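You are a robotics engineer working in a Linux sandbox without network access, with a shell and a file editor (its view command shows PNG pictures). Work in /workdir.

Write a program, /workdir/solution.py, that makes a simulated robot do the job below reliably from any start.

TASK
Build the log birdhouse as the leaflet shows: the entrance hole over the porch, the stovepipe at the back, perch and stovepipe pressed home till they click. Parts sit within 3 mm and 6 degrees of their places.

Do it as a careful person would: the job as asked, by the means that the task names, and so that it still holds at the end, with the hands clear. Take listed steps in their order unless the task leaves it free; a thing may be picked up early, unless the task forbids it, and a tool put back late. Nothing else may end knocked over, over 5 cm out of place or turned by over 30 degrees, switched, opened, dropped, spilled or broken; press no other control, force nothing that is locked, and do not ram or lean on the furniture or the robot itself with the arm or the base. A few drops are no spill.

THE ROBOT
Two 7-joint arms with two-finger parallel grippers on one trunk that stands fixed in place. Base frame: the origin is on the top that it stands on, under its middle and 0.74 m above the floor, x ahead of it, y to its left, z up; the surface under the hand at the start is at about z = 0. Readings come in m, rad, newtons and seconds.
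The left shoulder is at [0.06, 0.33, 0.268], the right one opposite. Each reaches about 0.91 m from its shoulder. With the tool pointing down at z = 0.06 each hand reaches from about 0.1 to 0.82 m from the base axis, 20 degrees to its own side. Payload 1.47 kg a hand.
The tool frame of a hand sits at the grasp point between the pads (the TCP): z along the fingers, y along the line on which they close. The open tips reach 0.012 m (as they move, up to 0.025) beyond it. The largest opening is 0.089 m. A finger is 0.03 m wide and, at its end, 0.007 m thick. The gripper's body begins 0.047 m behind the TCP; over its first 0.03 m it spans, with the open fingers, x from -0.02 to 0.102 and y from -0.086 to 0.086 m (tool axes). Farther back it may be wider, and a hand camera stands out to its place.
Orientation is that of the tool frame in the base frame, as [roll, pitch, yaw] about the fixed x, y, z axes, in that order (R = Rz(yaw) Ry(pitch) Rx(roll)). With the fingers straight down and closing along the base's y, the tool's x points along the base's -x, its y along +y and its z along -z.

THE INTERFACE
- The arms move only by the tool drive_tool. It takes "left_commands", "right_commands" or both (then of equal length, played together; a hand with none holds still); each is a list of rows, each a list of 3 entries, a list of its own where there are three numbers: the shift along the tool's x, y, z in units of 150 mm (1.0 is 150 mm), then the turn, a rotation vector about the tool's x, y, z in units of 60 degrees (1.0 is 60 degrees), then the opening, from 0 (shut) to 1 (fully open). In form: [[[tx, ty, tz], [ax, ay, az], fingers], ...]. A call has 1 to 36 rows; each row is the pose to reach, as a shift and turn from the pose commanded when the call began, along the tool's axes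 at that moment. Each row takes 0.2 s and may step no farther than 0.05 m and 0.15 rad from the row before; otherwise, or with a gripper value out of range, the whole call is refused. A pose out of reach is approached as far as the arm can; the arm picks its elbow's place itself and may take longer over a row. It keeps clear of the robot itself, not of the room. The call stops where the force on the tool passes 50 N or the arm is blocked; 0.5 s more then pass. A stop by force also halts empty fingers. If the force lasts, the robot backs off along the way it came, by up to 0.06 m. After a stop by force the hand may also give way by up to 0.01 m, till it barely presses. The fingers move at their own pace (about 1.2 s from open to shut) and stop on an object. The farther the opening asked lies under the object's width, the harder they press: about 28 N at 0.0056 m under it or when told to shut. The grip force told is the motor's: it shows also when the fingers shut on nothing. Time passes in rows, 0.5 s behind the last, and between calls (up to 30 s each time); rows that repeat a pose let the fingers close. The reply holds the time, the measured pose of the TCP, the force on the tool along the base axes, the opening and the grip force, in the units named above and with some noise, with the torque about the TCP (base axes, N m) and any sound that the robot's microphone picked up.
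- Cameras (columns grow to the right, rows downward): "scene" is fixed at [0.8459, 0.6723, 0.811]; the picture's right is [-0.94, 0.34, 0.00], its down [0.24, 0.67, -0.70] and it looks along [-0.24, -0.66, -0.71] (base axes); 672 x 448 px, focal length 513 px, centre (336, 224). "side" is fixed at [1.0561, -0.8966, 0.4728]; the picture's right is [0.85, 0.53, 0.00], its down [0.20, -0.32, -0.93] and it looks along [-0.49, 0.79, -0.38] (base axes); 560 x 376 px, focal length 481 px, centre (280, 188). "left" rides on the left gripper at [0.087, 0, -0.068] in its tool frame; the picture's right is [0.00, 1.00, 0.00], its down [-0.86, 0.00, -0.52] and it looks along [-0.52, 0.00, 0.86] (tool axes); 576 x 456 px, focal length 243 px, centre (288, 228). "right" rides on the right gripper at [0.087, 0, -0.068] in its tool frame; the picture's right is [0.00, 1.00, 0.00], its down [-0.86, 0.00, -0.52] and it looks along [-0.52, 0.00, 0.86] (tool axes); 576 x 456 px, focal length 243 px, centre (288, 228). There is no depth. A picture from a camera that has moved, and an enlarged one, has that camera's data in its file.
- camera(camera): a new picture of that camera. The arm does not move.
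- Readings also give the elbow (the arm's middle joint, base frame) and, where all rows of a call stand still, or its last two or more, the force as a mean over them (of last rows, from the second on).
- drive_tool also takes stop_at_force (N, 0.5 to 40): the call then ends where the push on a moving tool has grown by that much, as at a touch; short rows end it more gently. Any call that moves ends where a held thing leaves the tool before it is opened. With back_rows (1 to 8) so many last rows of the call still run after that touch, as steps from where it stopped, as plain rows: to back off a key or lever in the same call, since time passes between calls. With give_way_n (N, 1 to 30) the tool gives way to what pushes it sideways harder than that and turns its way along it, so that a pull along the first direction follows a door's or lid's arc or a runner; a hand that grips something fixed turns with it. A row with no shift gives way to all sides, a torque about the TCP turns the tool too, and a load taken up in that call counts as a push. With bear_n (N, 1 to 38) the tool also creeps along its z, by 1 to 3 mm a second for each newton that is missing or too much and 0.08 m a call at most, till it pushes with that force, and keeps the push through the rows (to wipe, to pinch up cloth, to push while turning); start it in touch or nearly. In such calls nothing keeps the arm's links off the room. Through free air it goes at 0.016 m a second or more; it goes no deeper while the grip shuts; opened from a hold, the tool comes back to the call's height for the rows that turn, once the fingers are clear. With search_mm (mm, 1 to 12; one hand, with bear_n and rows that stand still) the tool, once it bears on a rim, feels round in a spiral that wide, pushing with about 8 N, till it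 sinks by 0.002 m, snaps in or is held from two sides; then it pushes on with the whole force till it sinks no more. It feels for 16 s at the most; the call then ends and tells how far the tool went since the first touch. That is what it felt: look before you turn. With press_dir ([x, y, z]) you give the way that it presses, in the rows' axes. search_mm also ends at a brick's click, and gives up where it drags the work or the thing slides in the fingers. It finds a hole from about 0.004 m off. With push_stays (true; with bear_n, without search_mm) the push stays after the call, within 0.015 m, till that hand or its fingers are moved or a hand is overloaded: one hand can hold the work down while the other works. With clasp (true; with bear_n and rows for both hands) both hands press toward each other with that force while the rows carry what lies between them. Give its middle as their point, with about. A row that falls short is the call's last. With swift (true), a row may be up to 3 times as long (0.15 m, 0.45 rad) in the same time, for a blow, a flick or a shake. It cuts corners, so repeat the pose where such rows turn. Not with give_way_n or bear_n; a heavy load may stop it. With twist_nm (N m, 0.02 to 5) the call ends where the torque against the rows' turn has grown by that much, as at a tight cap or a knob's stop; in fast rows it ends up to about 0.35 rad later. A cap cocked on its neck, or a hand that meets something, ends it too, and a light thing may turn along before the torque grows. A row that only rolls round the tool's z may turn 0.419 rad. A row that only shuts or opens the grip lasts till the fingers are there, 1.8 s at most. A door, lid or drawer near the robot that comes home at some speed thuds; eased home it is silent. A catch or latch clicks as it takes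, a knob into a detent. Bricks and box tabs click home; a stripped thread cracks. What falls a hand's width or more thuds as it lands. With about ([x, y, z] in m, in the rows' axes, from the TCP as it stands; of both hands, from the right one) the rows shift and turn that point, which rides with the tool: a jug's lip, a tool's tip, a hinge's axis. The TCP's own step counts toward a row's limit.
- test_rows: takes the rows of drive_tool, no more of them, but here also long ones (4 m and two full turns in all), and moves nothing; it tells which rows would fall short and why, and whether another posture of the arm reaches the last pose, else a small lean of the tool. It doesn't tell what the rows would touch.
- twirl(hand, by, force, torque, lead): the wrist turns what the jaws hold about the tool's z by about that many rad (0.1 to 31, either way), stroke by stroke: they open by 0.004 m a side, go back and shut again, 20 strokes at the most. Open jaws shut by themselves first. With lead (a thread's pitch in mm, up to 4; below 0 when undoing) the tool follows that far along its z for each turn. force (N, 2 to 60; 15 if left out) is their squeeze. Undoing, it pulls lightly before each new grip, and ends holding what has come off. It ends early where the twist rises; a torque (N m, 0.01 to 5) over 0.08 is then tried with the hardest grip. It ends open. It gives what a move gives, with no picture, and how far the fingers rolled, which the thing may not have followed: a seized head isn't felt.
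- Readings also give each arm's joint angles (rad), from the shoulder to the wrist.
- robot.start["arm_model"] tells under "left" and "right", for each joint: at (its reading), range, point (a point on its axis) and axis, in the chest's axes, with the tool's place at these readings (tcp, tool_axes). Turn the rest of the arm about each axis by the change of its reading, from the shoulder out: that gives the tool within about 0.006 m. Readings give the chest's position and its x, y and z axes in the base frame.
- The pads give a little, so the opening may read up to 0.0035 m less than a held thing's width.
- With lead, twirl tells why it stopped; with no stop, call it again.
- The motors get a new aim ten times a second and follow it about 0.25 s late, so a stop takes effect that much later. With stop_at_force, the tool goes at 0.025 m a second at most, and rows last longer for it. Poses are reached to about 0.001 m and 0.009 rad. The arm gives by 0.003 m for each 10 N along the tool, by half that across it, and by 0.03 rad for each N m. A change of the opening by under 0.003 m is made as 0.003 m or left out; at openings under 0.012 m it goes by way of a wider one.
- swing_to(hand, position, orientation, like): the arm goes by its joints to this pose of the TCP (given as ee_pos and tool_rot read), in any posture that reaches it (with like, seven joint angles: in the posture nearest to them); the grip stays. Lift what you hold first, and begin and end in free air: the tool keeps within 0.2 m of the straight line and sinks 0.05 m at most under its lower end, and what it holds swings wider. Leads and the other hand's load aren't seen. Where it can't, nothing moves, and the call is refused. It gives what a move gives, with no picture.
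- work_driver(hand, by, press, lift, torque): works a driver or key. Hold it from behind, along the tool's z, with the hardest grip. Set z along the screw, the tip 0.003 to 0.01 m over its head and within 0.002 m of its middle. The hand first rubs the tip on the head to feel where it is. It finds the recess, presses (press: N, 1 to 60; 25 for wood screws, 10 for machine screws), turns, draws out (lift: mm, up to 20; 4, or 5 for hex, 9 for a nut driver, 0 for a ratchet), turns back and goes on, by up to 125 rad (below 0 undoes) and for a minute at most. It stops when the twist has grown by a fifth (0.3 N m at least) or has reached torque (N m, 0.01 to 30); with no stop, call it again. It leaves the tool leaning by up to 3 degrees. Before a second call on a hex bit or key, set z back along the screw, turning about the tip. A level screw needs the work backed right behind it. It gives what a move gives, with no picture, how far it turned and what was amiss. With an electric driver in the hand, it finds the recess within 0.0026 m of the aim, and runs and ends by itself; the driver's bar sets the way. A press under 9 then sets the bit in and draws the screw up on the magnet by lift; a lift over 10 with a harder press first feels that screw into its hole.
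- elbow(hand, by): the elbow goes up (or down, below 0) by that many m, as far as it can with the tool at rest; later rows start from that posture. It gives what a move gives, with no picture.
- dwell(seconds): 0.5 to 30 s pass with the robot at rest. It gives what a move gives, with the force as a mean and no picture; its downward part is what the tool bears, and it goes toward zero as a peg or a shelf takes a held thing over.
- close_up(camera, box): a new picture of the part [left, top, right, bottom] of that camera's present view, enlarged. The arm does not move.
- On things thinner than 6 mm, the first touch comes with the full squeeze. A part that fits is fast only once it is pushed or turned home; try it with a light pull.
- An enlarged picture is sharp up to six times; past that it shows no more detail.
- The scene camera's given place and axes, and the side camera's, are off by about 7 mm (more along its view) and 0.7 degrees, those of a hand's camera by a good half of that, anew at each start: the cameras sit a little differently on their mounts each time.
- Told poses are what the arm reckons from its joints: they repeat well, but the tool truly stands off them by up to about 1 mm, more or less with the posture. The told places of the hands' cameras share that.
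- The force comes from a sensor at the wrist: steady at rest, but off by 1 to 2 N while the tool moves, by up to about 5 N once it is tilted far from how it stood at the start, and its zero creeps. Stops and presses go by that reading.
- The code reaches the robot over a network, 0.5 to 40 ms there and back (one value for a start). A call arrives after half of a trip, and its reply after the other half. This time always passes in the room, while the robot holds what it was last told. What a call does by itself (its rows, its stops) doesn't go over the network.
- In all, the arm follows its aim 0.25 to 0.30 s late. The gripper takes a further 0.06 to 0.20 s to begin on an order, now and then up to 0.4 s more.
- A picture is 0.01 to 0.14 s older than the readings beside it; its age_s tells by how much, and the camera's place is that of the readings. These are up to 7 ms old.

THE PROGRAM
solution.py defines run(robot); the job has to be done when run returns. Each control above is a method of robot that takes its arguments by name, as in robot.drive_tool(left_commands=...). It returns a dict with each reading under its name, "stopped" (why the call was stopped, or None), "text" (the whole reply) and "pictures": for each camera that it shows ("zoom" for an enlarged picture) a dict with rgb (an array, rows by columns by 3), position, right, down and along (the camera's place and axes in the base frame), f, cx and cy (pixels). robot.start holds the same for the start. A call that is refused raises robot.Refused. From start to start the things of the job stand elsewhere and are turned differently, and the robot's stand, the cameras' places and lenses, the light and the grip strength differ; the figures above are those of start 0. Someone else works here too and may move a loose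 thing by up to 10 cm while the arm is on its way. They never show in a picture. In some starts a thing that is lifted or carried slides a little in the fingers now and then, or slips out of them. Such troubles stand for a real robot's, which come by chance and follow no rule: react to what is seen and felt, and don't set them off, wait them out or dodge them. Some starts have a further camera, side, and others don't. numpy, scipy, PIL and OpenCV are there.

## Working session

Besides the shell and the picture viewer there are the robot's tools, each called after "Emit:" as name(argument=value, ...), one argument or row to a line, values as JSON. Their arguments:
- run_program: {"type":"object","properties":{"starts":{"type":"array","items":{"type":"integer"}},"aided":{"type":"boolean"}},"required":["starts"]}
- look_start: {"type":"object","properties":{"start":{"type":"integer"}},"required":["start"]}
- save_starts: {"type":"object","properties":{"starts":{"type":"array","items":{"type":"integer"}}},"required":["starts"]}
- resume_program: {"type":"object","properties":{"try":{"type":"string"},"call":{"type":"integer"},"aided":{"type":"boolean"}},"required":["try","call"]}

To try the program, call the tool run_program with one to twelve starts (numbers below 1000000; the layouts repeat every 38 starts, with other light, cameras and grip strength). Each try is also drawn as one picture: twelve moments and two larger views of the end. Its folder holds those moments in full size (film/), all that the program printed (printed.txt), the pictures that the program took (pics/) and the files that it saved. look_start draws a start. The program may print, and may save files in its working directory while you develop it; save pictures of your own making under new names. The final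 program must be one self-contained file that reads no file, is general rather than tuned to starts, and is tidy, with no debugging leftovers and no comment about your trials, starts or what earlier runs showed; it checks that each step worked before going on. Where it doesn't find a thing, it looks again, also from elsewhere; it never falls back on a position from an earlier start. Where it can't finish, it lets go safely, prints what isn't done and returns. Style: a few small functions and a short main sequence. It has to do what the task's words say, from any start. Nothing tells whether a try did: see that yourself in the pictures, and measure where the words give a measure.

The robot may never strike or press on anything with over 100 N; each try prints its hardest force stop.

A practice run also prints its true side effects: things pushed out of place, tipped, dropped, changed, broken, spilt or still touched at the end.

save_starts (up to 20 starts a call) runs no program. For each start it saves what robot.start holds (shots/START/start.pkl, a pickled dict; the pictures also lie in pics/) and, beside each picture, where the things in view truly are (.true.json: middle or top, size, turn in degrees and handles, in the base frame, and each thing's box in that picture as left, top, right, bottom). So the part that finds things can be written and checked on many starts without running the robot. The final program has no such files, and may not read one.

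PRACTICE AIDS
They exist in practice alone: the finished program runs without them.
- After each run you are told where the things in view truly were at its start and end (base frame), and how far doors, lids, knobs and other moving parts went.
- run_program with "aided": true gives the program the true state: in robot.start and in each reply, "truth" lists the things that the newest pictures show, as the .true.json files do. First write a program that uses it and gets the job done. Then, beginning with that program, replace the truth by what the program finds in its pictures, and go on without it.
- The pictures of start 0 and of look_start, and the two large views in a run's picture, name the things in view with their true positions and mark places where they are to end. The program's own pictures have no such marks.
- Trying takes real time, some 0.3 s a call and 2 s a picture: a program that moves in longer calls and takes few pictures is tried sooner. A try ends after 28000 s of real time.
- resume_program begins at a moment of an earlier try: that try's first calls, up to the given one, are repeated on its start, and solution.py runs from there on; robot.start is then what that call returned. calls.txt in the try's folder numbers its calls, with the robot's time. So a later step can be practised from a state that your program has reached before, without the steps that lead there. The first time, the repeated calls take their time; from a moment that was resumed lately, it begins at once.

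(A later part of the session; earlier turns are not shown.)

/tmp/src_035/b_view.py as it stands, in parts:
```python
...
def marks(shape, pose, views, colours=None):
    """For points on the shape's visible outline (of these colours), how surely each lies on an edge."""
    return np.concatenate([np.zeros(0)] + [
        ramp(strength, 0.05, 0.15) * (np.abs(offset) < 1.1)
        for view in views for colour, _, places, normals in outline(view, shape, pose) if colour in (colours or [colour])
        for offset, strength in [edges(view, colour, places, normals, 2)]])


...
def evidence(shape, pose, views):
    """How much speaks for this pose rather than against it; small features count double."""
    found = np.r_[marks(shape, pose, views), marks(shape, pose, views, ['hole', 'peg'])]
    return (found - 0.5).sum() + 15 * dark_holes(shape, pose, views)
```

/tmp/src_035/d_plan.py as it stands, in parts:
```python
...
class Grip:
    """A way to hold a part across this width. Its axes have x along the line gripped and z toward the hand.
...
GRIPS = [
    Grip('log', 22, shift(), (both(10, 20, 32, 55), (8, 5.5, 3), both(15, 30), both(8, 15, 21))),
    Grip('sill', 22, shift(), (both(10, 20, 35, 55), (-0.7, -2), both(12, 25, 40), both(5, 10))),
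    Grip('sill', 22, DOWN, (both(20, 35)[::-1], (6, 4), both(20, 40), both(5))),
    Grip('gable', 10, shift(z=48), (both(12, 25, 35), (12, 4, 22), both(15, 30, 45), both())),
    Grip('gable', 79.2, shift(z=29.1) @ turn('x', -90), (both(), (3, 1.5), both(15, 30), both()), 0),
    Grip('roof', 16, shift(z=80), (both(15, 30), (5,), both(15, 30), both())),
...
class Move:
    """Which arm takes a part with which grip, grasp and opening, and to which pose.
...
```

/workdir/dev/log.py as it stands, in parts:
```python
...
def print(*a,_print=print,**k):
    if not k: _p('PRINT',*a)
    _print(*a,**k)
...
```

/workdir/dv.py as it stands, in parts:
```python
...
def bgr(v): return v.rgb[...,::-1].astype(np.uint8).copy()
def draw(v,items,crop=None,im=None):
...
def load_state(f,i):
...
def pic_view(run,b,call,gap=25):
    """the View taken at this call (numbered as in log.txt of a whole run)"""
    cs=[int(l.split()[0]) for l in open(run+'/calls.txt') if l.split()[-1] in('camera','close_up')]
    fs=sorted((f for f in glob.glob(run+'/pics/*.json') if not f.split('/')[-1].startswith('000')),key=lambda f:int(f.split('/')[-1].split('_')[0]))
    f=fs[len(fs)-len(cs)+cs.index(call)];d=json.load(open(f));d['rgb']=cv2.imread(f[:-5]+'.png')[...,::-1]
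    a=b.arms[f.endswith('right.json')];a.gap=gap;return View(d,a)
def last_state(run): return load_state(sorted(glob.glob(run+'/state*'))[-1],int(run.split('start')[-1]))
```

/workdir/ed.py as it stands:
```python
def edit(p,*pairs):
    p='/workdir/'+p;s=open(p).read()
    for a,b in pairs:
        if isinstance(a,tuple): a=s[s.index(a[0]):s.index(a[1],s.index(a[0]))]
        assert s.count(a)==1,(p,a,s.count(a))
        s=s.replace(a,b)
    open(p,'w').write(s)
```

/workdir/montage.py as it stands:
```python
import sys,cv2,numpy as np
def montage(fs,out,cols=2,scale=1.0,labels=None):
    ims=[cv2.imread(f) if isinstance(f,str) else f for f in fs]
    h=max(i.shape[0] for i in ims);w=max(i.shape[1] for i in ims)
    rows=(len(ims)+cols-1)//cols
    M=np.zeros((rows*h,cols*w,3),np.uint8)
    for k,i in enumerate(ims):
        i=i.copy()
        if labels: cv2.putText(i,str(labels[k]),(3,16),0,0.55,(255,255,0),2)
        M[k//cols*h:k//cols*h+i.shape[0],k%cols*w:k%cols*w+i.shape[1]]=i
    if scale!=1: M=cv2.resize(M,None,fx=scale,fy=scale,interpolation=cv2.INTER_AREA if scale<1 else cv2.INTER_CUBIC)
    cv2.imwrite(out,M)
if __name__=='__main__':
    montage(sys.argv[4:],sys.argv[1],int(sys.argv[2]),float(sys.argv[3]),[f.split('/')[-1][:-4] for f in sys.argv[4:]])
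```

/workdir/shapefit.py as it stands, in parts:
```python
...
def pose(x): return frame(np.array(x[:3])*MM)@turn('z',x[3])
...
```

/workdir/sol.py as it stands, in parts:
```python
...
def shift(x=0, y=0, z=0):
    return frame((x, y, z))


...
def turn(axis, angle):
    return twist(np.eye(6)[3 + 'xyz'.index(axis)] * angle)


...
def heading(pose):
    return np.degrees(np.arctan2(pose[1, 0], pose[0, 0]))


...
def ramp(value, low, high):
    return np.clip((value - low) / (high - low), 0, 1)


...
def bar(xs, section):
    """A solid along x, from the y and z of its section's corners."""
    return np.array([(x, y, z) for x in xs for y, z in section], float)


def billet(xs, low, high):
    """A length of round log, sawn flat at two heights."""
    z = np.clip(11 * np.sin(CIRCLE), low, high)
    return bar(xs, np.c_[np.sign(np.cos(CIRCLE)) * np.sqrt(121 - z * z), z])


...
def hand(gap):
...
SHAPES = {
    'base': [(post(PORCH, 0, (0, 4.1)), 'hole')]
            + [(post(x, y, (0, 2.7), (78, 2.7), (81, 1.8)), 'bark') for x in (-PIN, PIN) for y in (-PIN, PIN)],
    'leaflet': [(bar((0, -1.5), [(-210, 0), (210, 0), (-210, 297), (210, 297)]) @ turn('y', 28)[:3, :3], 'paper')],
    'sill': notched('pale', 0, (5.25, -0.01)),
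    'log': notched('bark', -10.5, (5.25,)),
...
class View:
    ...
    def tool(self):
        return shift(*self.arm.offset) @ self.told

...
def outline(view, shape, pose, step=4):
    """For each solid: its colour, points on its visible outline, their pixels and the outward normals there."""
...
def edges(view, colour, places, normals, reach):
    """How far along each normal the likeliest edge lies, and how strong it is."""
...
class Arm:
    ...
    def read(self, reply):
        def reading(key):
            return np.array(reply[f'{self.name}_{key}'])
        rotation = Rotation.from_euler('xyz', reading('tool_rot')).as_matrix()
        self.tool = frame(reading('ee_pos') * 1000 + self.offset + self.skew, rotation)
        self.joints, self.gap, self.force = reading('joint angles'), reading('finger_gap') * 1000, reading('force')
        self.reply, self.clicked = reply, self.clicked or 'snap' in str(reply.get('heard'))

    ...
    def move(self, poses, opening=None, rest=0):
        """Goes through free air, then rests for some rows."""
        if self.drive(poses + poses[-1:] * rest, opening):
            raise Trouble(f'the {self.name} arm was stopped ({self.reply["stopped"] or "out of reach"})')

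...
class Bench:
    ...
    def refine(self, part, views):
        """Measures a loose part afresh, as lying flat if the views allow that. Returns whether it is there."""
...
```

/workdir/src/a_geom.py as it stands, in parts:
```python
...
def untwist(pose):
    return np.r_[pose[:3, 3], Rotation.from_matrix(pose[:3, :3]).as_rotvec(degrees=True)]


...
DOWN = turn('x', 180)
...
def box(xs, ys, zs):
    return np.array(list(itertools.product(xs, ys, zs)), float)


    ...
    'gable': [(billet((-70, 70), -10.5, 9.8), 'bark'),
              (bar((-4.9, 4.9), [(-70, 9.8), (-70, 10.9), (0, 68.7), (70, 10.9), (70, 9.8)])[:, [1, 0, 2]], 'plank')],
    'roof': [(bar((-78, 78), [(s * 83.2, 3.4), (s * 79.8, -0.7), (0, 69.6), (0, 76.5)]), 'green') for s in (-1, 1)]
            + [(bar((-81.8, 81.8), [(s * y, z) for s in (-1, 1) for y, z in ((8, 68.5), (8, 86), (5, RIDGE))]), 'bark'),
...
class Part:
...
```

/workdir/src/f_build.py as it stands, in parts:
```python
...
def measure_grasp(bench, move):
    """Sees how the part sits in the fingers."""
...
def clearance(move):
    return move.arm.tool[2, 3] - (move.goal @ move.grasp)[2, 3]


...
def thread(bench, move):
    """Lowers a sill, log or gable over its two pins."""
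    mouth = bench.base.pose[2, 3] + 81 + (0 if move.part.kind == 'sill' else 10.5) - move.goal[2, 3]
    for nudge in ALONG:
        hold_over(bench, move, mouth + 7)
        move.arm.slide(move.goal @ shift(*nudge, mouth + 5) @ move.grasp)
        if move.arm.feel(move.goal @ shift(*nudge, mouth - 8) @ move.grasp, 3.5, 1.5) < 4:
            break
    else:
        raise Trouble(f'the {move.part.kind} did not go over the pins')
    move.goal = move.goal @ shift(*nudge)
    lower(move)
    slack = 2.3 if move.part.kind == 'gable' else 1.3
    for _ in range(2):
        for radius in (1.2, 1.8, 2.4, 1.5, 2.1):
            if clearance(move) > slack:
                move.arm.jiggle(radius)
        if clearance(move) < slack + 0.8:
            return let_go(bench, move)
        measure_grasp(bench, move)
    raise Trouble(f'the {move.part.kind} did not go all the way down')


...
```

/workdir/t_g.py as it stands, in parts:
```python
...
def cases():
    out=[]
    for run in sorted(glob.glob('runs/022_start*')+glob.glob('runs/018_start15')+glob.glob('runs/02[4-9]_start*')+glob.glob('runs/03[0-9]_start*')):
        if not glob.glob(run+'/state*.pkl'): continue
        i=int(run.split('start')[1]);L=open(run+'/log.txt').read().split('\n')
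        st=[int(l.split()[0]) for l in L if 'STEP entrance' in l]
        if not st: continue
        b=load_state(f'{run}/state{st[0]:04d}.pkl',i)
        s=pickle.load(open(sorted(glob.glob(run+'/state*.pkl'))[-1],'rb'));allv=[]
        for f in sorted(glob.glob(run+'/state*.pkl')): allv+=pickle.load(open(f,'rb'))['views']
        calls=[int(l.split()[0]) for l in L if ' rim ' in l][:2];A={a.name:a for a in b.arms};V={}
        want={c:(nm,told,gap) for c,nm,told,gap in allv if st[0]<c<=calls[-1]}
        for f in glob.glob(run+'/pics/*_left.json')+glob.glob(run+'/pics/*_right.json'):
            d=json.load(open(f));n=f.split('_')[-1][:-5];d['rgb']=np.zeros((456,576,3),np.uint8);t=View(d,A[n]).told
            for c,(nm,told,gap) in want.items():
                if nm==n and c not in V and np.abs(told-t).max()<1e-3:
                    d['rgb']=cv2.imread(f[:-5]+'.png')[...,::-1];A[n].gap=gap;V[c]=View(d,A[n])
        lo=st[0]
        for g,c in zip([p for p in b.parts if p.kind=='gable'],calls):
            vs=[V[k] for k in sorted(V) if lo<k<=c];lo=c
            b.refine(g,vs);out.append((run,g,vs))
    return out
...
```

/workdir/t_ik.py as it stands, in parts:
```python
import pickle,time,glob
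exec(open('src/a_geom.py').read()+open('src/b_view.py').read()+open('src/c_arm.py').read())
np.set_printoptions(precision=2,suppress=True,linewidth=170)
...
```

Emit:
resume_program(
  try="035_start7",
  call=550,
)

```text
start 7: the program ran to its end; ended at 795 s after 6 calls; force stops 0; side effects: bh front is still touched; picture: runs/037_start7/film.png
truly, at the start (base frame, m): split sill log middle [0.676, 0.101, 0.014], turned -96.0 degrees; split sill log middle [0.634, 0.0, 0.014], turned 90.0 degrees; notched log middle [0.697, -0.159, 0.02], turned 75.0 degrees; notched log middle [0.67, -0.37, 0.02], turned 90.0 degrees; notched log middle [0.616, -0.2, 0.02], turned 90.0 degrees; notched log middle [0.616, -0.37, 0.02], turned 90.0 degrees; notched log middle [0.562, -0.2, 0.02], turned 90.0 degrees; notched log middle [0.562, -0.37, 0.02], turned 90.0 degrees; notched log middle [0.508, -0.2, 0.02], turned 90.0 degrees; notched log middle [0.508, -0.37, 0.02], turned 90.0 degrees; notched log middle [0.454, -0.2, 0.02], turned 90.0 degrees; notched log middle [0.454, -0.37, 0.02], turned 90.0 degrees; notched log middle [0.375, -0.174, 0.02], turned 69.0 degrees; notched log middle [0.4, -0.37, 0.02], turned 90.0 degrees; entrance gable middle [0.465, 0.135, 0.049], turned -180.0 degrees; plain gable middle [0.517, 0.249, 0.049], turned 6.0 degrees
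truly, at the end (base frame, m): split sill log middle [0.465, 0.048, 0.026], turned 0.0 degrees; split sill log middle [0.465, -0.047, 0.026], turned -180.0 degrees; notched log middle [0.418, 0.0, 0.054], turned 90.0 degrees; notched log middle [0.466, -0.048, 0.087], turned 180.0 degrees; notched log middle [0.514, 0.001, 0.054], turned 90.0 degrees; notched log middle [0.466, 0.048, 0.087], turned 180.0 degrees; notched log middle [0.465, -0.048, 0.043], turned -1.0 degrees; notched log middle [0.514, 0.0, 0.076], turned -90.0 degrees; notched log middle [0.513, 0.0, 0.032], turned -90.0 degrees; notched log middle [0.466, -0.047, 0.065], turned 180.0 degrees; notched log middle [0.465, 0.048, 0.043], turned 0.0 degrees; notched log middle [0.465, 0.049, 0.065], turned 180.0 degrees; notched log middle [0.417, 0.001, 0.032], turned 90.0 degrees; notched log middle [0.417, 0.0, 0.076], turned -91.0 degrees; entrance gable middle [0.514, 0.0, 0.127], turned 90.0 degrees; plain gable middle [0.517, 0.249, 0.049], turned 6.0 degrees
4.52104683986073 [ 0.  -0.1  1. ]
4.2210468398607475
3.7658641050640824 [-0.2 -0.  60.8]
3.8869104996999795 [-0.3 -0.  60.8]
```

View /workdir/runs/036_start7/c.jpg

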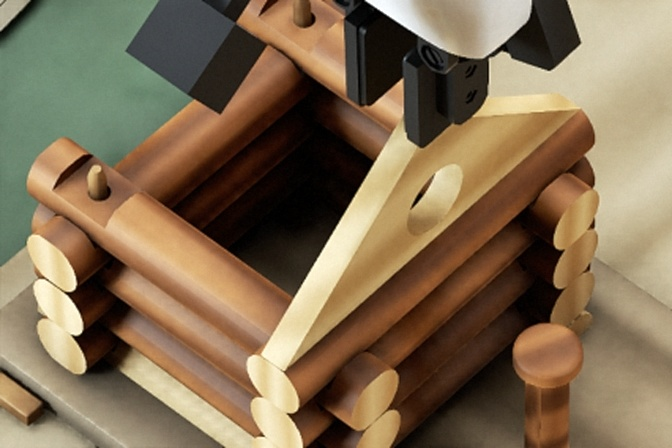

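```bash
cd /workdir; cat runs/037_start7/log.txt | cut -c1-170; ls runs/037_start7 runs/037_start7/pics | head -40; python3 -c "
import cv2,numpy as np,glob
fs=['runs/035_start7/d0540_hand.jpg','runs/035_start7/d0546_hand.jpg']+sorted(glob.glob('runs/037_start7/d*hand.jpg'))[:1]
cv2.imwrite('v/b5.png',np.hstack([cv2.resize(cv2.imread(f)[0:400,200:380],None,fx=2.4,fy=2.4,interpolation=cv2.INTER_CUBIC) for f in fs]))"
```

```text
   0    0s  feel (8,) short 0.0 [ 0.  -0.   0.6] F [ 0.3 -0.1 -0.5]
   0    0s  feel (4, 1) short 7.0 [ 0.1 -0.1  7. ] F [ 0.  -0.1  1. ]
   0    0s PRINT 4.52104683986073 [ 0.  -0.1  1. ]
   0    0s  press (1.2,) None [514.1   0.1 161.8] [-2.1  1.3  5.6]
   0    0s PRINT 4.2210468398607475
   0    0s   bed [0.  0.2] 15 0.19
   0    0s  inhand None gap 10.0 sup 0.90 slip [-0.   0.   0.   0.   0.2  0.1] vs goal [-0.6 -1.3  3.8  0.2  0.5 -0.1]
   0    0s PRINT 3.7658641050640824 [-0.2 -0.  60.8]
   0    0s  press (1.8,) None [515.1  -0.3 161.3] [-1.6  0.8  6.4]
   0    0s   bed [0.1 0.1] 15 0.17
   0    0s  inhand None gap 10.0 sup 0.90 slip [-0.   0.  -0.   0.   0.1  0. ] vs goal [-0.7 -1.3  3.9  0.1  0.7 -0.1]
   0    0s PRINT 3.8869104996999795 [-0.3 -0.  60.8]
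runs/037_start7:
calls.txt
d0000_hand.jpg
film
film.png
log.txt
pics
printed.txt
solution.py

runs/037_start7/pics:
605_left.json
605_left.png
607_left.json
607_left.png
```

View /workdir/v/b5.png

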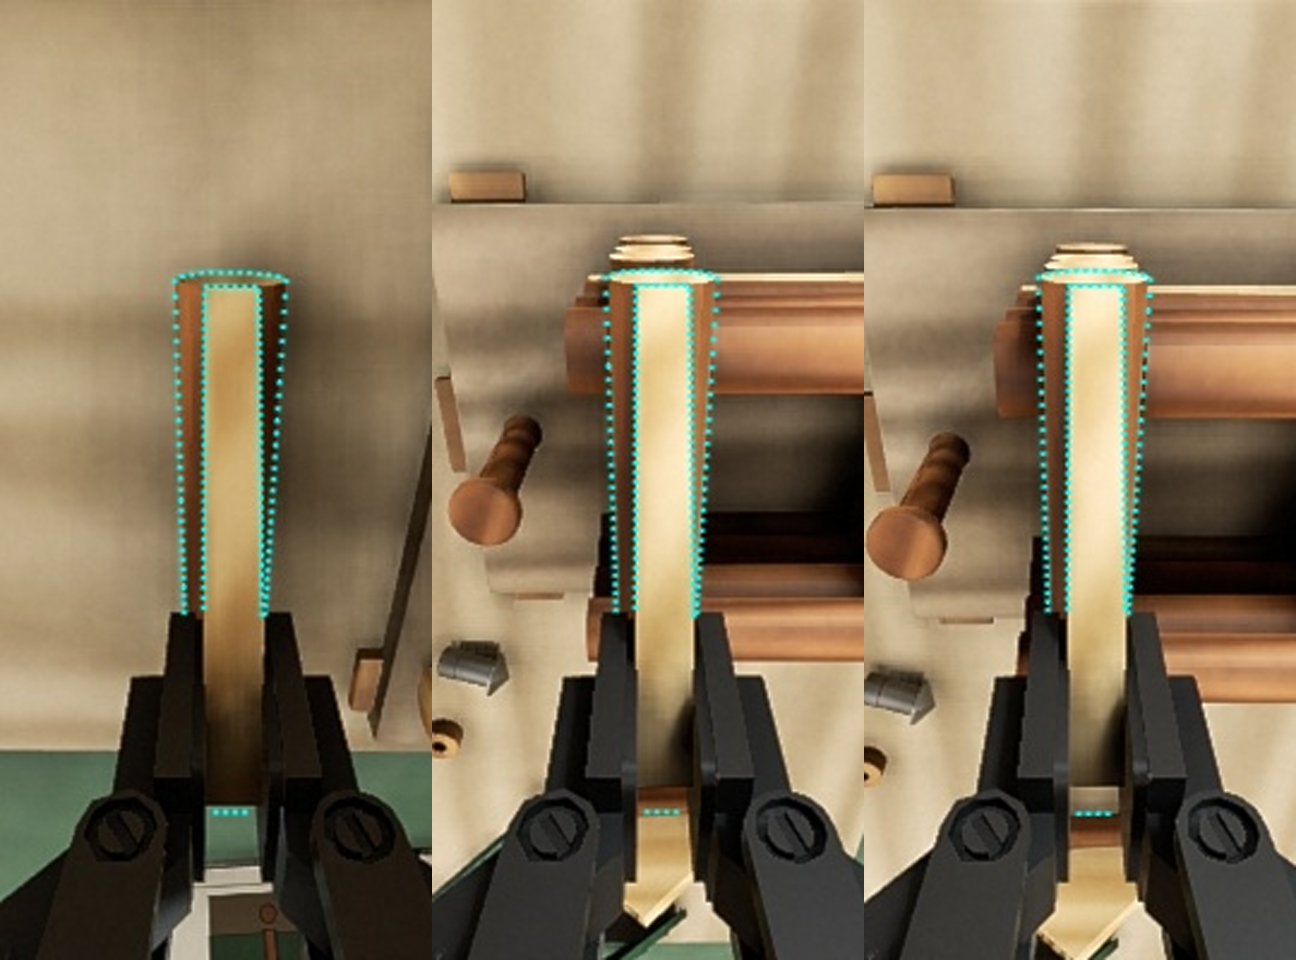

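```bash
cd /workdir; cat > t_h.py <<'E'
import cv2,numpy as np,glob,re
ims=[]
for R in sorted(glob.glob('runs/03[45]_start*')):
    on=False;k=0
    for l in open(R+'/log.txt'):
        if 'FETCH' in l or 'DETOUR' in l:
            on=' gable' in l;k=0
            if on: print(R,l[:130].strip())
        if on and 'inhand' in l and k<2:
            k+=1;n=int(l.split()[0]);im=cv2.resize(cv2.imread(f'{R}/d{n:04d}_hand.jpg')[290:370,268:313],None,fx=3,fy=3,interpolation=cv2.INTER_CUBIC)
            cv2.putText(im,R[14:]+':'+str(n),(2,14),0,.45,(255,255,255),1);ims.append(im)
while len(ims)%10: ims.append(ims[0]*0)
cv2.imwrite('v/b5.png',np.vstack([np.hstack(ims[i:i+10]) for i in range(0,len(ims),10)]))
E
python3 t_h.py
```

```text
runs/034_start0 499  703s FETCH gable left w10 cost 0.4 at [408.5  77.7  17.8] to [512.6 -50.8  96.8] tilt 0/0 G [ 0.   0.  60.8] open 20 real 90
runs/034_start0 528  744s FETCH gable left w10 cost 0.1 at [565.5  87.7  19.5] to [416.6 -50.8  96.8] tilt 0/0 G [-0.  -0.  60.8] open 20 real 10
runs/034_start16 501  722s FETCH gable left w10 cost 0.5 at [418.7 209.6  18.3] to [513.9  49.   96.8] tilt 0/0 G [ 0.   0.  60.8] open 20 real 94
runs/034_start16 523  749s FETCH gable left w10 cost 0.2 at [570.9 251.   19.7] to [417.9  48.8  96.8] tilt 0/0 G [ 0.   0.  60.8] open 20 real 98
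runs/034_start9 498  705s FETCH gable left w10 cost 0.3 at [594.4 113.7  19.6] to [513.9 -49.3  96.8] tilt 0/0 G [-0.  -0.  60.8] open 20 real 10
runs/034_start9 522  734s FETCH gable left w10 cost 0.4 at [418.6 176.8  18.4] to [417.9 -49.3  96.8] tilt 0/0 G [ 0.   0.  60.8] open 20 real 10
runs/035_start1 483  688s FETCH gable left w10 cost 0.4 at [406.6 116.3  17.8] to [513.7 -50.7  96.8] tilt 0/0 G [-0.  -0.  60.8] open 20 real 97
runs/035_start1 572  837s FETCH gable left w10 cost 0.7 at [413.6 112.   18.1] to [513.7 -50.7  96.8] tilt 15/15 G [ 5.3 -0.  62.9] open 20 real
runs/035_start1 598  868s FETCH gable left w10 cost 0.2 at [600.6 331.5  19.4] to [417.7 -50.7  96.8] tilt 0/0 G [ 0.   0.  60.8] open 20 real 12
runs/035_start11 478  675s FETCH gable left w10 cost 0.2 at [464.3  84.2  19.4] to [512.5 -50.9  96.8] tilt 0/0 G [ 0.   0.  60.8] open 20 real 10
runs/035_start11 502  704s FETCH gable left w10 cost 0.3 at [464.5 144.2  19.4] to [416.5 -50.8  96.8] tilt 0/0 G [ 0.   0.  60.8] open 20 real 11
runs/035_start7 530  763s FETCH gable left w10 cost 0.3 at [465.7 135.6  19.5] to [513.6   0.2  96.8] tilt 0/0 G [ 0.   0.  60.8] open 20 real 13
runs/035_start8 473  651s FETCH gable left w10 cost 0.3 at [465.1 184.5  19.3] to [513.   49.5  96.8] tilt 0/0 G [ 0.   0.  60.8] open 20 real 99
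runs/035_start8 497  679s FETCH gable left w10 cost 0.4 at [432.1 259.5  19.4] to [417.   49.1  96.8] tilt 0/0 G [ 0.   0.  60.8] open 20 real 10
```

View /workdir/v/b5.png

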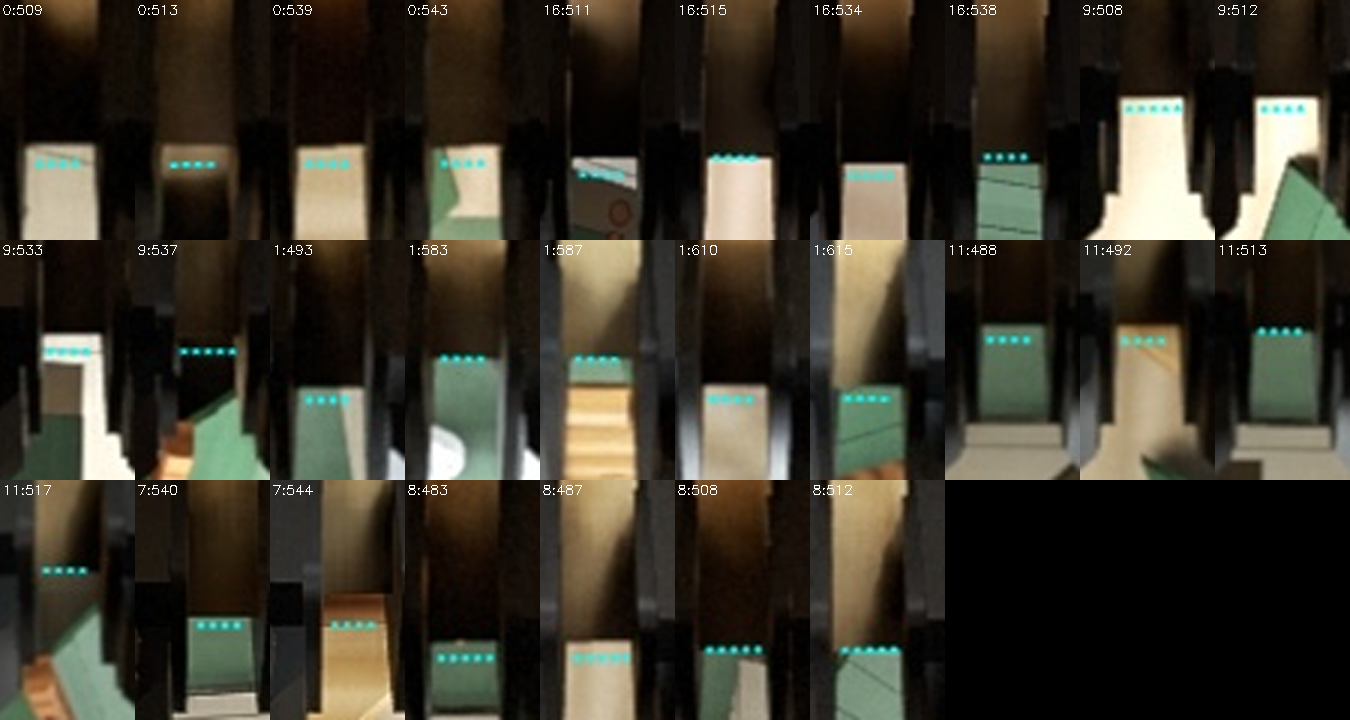

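```bash
cd /workdir; cat > t_h.py <<'E'
from dv import *
import re
def G(p): return [(billet((-70-p[3], 70+p[3]), -10.5, 9.8), 'bark'),
              (bar((-4.9-p[4], 4.9+p[4]), [(-70-p[2], 9.8), (-70-p[2], 10.9+p[1]), (0, 68.7+p[0]), (70+p[2], 10.9+p[1]), (70+p[2], 9.8)])[:, [1, 0, 2]], 'plank')]
ims=[]
for R in ['runs/035_start7','runs/035_start8','runs/035_start11','runs/035_start1']:
    L=open(R+'/log.txt').read().split('\n');n0=[int(l.split()[0]) for l in L if 'STEP entrance' in l][0]
    b=load_state(f'{R}/state{n0:04d}.pkl',int(R.split('start')[-1]))
    cs=[int(l.split()[0]) for l in open(R+'/calls.txt') if l.split()[-1]=='camera' and int(l.split()[0])>n0][:4]
    for k,g in enumerate([p for p in b.parts if p.kind=='gable']):
        vs=[pic_view(R,b,c,28) for c in cs[2*k:2*k+2]]
        if not b.refine(g,vs) or g.pose[2,3]<19: continue
        T=shift(*g.pose[:2,3],19.5)@turn('z',heading(g.pose));p=np.zeros(5);q=np.zeros(3)
        from scipy.optimize import minimize
        def cost(x):
            S=G(x[:5]);P=T@shift(*x[5:7])@turn('z',x[7]);c=0
            for v in vs:
                for col,_,pl,nm in outline(v,S,P,2):
                    o,s=edges(v,col,pl,nm,2.5);c+=(ramp(s,.06,.2)*(np.exp(-o*o/.6))).sum()
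            return -c+.3*(x[:5]**2).sum()
        r=minimize(cost,np.zeros(8),method='Powell',options=dict(maxiter=4,xtol=.05))
        print(R,k,r.x,round(r.fun),round(cost(np.zeros(8))));ims.append(draw(vs[0],[(G(r.x[:5]),T@shift(*r.x[5:7])@turn('z',r.x[7]))],600))
cv2.imwrite('v/b5.png',np.vstack([np.hstack(ims[:2]),np.hstack(ims[2:4])]))
E
python3 t_h.py
```

```text
runs/035_start7 0 [-1.5  -1.57 -0.58 -0.25 -0.01 -0.2  -0.06 -0.  ] -309 -242
runs/035_start7 1 [-1.23 -1.56 -0.44 -0.24  0.02  0.02 -0.3   0.12] -280 -230
runs/035_start8 0 [-1.39 -1.77  0.01 -0.06 -0.01 -0.14  0.01  0.01] -303 -241
runs/035_start8 1 [-1.23 -1.55 -0.55 -0.29  0.03 -0.   -0.12  0.01] -283 -211
runs/035_start11 0 [-1.19 -1.82 -0.62 -0.24 -0.11  0.   -0.14  0.12] -302 -231
runs/035_start11 1 [-1.41 -1.03 -0.6  -0.32  0.33  0.07 -0.07 -0.02] -289 -247
runs/035_start1 1 [-1.88 -1.32 -0.65 -0.55  0.45 -0.61  0.   -0.  ] -260 -178
```

View /workdir/v/b5.png

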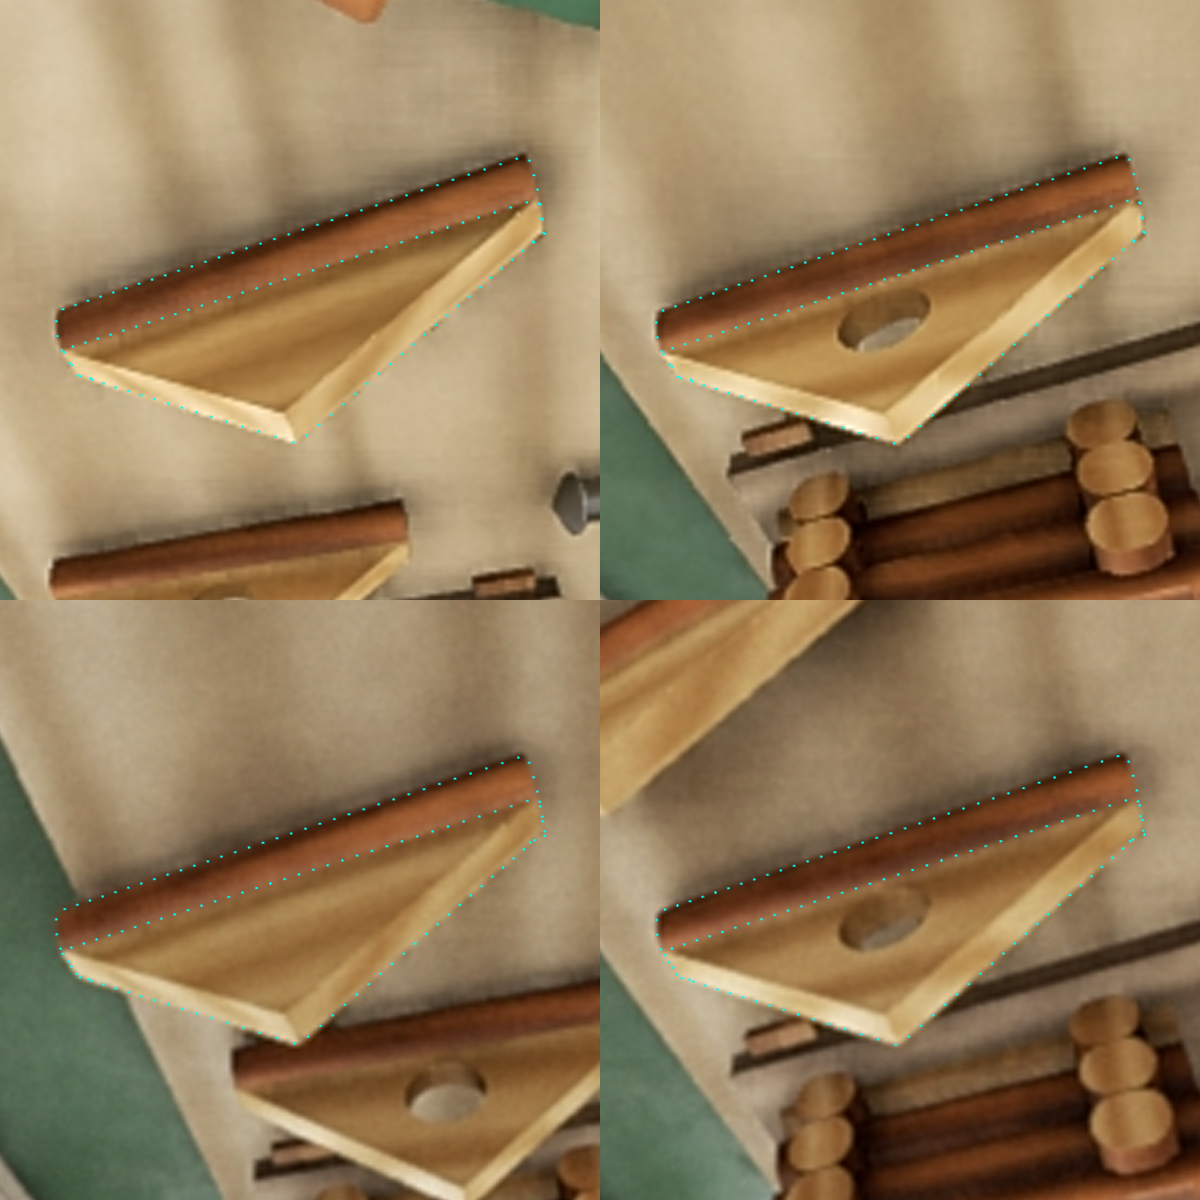

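```bash
cd /workdir; python3 - <<'E'
from ed import edit
edit('src/a_geom.py',
("""              (bar((-4.9, 4.9), [(-70, 9.8), (-70, 10.9), (0, 68.7), (70, 10.9), (70, 9.8)])[:, [1, 0, 2]], 'plank')],
""","""              (bar((-4.9, 4.9), [(-69, 9.8), (0, 67.4), (69, 9.8)])[:, [1, 0, 2]], 'plank'),
              (box((-0.05, 0.05), (-3.5, 3.5), (67.3, 67.4)), 'tip')],
"""),("'peg')]","'tip')]"))
edit('src/b_view.py',("['hole', 'peg']","['hole', 'tip']"))
edit('src/d_plan.py',("Grip('gable', 79.2, shift(z=29.1)","Grip('gable', 77.9, shift(z=28.45)"))
edit('src/f_build.py',("    slack = 2.3 if move.part.kind == 'gable' else 1.3\n",""),("clearance(move) > slack:","clearance(move) > 1.3:"),("< slack + 0.8","< 2.1"))
E
python3 build.py log; cat > t_h.py <<'E'
from dv import *
import re
for R in ['runs/035_start7','runs/035_start8','runs/035_start11','runs/035_start1','runs/034_start0','runs/034_start16','runs/034_start9']:
    b=last_state(R);b.parts=[];on=False;ref=0
    for l in open(R+'/log.txt'):
        if 'REFUSED' in l: ref+=1
        if 'FETCH' in l or 'DETOUR' in l:
            on=' gable' in l and 'tilt 0/0' in l
            if on: m=Move(0,b.arms[0],Part('gable',np.eye(4)),GRIPS[3],shift(z=60.8)@DOWN,20);print('\n',R,end=' ')
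        if on and 'inhand' in l:
            v=pic_view(R,b,int(l.split()[0])-ref,10);a=m.arm;a.opening=0;a.picture=lambda:v
            measure_grasp(b,m);print(untwist(m.grasp@DOWN)[[0,2,4]],'%.2f'%marks(m.part.shape,m.part.pose,[v],['tip']).mean(),end=' ')
        if on and 'feel (4, 1)' in l and 'short 0.0' not in l: print('clear',l.split('[')[1].split(']')[0].split()[-1],end=' ')
E
python3 t_h.py
```

```text
 runs/035_start7 [-0.   60.58  0.38] 0.91 [-0.65 60.94  0.16] 0.91 [-0.6  60.87  0.22] 0.91 clear 6.7 clear 5.3 
 runs/035_start8 [-0.66 61.18 -0.35] 0.91 [-0.75 61.13 -0.52] 0.91 [-0.86 61.04 -0.6 ] 1.00 clear 3.7 
 runs/035_start8 [ 0.11 60.63  0.23] 0.88 [ 0.03 60.58  0.32] 0.80 [-0.04 60.53  0.28] 1.00 
 runs/035_start11 [-1.58 59.95 -1.6 ] 1.00 [-1.55 59.95 -1.55] 1.00 [-1.55 59.96 -1.54] 1.00 clear 4.5 
 runs/035_start11 [-0.85 59.61 -1.87] 0.91 [-0.95 59.48 -1.72] 0.95 [-1.05 59.41 -1.75] 0.91 [-1.13 59.35 -1.78] 0.91 clear 8.1 
 runs/035_start1 [ 0.03 60.88 -0.37] 0.91 
 runs/035_start1 [-2.69 59.06 -2.35] 1.00 [-2.8  58.96 -2.13] 1.00 [-2.81 58.88 -2.11] 1.00 clear 3.8 
 runs/034_start0 [-2.38 59.9  -2.7 ] 1.00 [-2.31 59.86 -2.63] 1.00 [-2.28 59.88 -2.58] 1.00 clear 8.7 
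 runs/034_start0 [-2.56 59.38 -2.64] 1.00 [-2.55 59.48 -2.61] 1.00 [-2.47 59.54 -2.52] 1.00 clear 3.8 
 runs/034_start16 [-0.69 61.26 -0.49] 0.91 [-0.82 61.21 -0.51] 0.91 
 runs/034_start16 [-2.65 58.87 -2.11] 1.00 [-2.76 58.85 -1.69] 0.91 [-2.62 58.97 -2.  ] 0.66 clear 4. 
 runs/034_start9 [-0.54 61.12 -0.23] 0.91 [-0.69 61.07 -0.19] 0.91 [-2.97 59.03 -2.16] 0.91 
 runs/034_start9 [-0.78 61.36 -0.77] 0.91 [-0.68 61.16 -0.54] 0.88 [-0.98 61.28 -0.76] 0.91 clear 3.8 
```

```bash
cd /workdir; cat > t_h.py <<'E'
from dv import *
ims=[]
for R,cs in [('runs/035_start7',(540,544)),('runs/034_start0',(509,539)),('runs/035_start1',(610,)),('runs/035_start8',(483,508))]:
    b=last_state(R);b.parts=[]
    refs=[int(l.split()[0]) for l in open(R+'/log.txt') if 'REFUSED' in l]
    for c in cs:
        v=pic_view(R,b,c-sum(r<c for r in refs),10);T=v.tool@inv(shift(z=60.8)@DOWN);S=SHAPES['gable']
        for col,pt,pl,nm in outline(v,S,T):
            o,s=edges(v,col,pl,nm,5);side=np.abs(nm[:,0])>.8
            print(R[-7:],c,col,'sides L %.2f R %.2f'%tuple(np.median(o[side&(nm[:,0]*k>0)]) if (side&(nm[:,0]*k>0)).any() else 0 for k in(-1,1)),'ends',(o*nm[:,1])[~side].round(1)[:14])
        im=bgr(v)[90:370,250:330];im=cv2.resize(im,None,fx=3,fy=3,interpolation=cv2.INTER_CUBIC)
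        for a in outline(v,S,T):
            for p in a[2]: cv2.circle(im,tuple(np.round(((p-(250,90))*3+1)*16).astype(int).tolist()),12,(255,255,0),-1,cv2.LINE_AA,4)
        ims.append(im)
cv2.imwrite('v/b5.png',np.hstack(ims))
E
python3 t_h.py
```

```text
_start7 540 bark sides L -0.46 R 0.05 ends [-0.7 -1.  -0.9 -0.9 -0.9 -1.  -0.7 -0.4 -0.6  3.9  2.7]
_start7 540 plank sides L 0.05 R 0.88 ends [ 0.6  0.6  0.6  0.6 -2.4 -2.3 -2.3 -2.4 -2.4]
_start7 540 tip sides L 2.67 R 0.00 ends [0.5 0.5 0.5 0.5 0.5 0.9 0.9 0.9 0.9 0.9]
_start7 544 bark sides L -0.72 R -0.45 ends [ 1.4  3.   3.6 -1.8 -1.8 -1.7 -1.7 -1.7  3.2  2.9  1.4]
_start7 544 plank sides L 0.10 R 0.30 ends [ 2.9 -1.3  3.6  3.8 -3.1 -3.1 -3.2 -3.3 -3.3]
_start7 544 tip sides L 2.71 R 0.00 ends [ 2.8  2.9  3.2  3.5  3.7  4.   4.  -1.2  3.3  3.2]
_start0 509 bark sides L -0.60 R -0.50 ends [1.8 2.1 2.  1.8 1.9 1.7 1.8 2.  1.8 1.8 2.3 4.9]
_start0 509 plank sides L 0.45 R 0.07 ends [-2.6 -2.5 -2.6 -2.7 -0.9 -0.9 -0.8 -0.7 -0.8 -0.6]
_start0 509 tip sides L 2.03 R 0.00 ends [-2.6 -2.6 -2.6 -2.7 -2.8 -2.4 -2.3 -2.2 -2.2 -2.2]
_start0 539 bark sides L -0.01 R -0.94 ends [ 1.   1.3  1.4  1.2  1.1  1.1  0.2  1.1  0.9  0.9 -1.   4.2]
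_start0 539 plank sides L 1.09 R -0.02 ends [-2.4 -1.9 -1.6 -1.6 -1.1 -1.  -1.  -1.1 -1.  -0.4]
_start0 539 tip sides L 1.28 R 0.00 ends [-2.5 -2.4 -1.7 -1.7 -1.7 -1.3 -1.3 -1.3 -2.  -2.1]
_start1 610 bark sides L -0.14 R -0.21 ends [ 0.4  0.6 -0.4  0.2 -0.1  0.5  0.2  0.  -0.1 -0.2  3.6]
_start1 610 plank sides L 0.98 R -0.05 ends [-1.2 -1.2 -1.1 -1.1 -2.  -1.8 -1.6 -1.7 -1.6]
_start1 610 tip sides L 1.44 R 0.00 ends [-1.2 -1.3 -1.3 -1.2 -1.2 -0.9 -0.8 -0.9 -0.9 -0.8]
_start8 483 bark sides L 0.00 R -1.30 ends [ 0.2  0.3  0.4  0.2 -0.4 -0.8 -0.1 -0.2  0.2  5.2  3.6]
_start8 483 plank sides L 1.19 R -0.33 ends [-2.3 -2.3 -2.5 -2.2 -1.9 -2.2 -2.  -2.  -2.1 -2.3 -2.1]
_start8 483 tip sides L 1.83 R 0.00 ends [-2.3 -2.4 -2.7 -2.4 -2.  -1.6 -2.1 -2.3 -2.  -2. ]
_start8 508 bark sides L 0.73 R -1.62 ends [-0.3  0.  -0.2 -0.1 -0.3 -1.5 -0.8 -0.3 -0.5  0.1  0.4]
_start8 508 plank sides L 1.08 R -0.23 ends [ 1.9  1.3  0.5  0.4  0.4 -2.2 -2.2 -2.2 -1.7 -2.2 -1.7]
_start8 508 tip sides L 4.55 R 0.00 ends [1.6 0.9 0.4 0.4 0.3 0.7 0.8 0.8 1.3 2. ]
```

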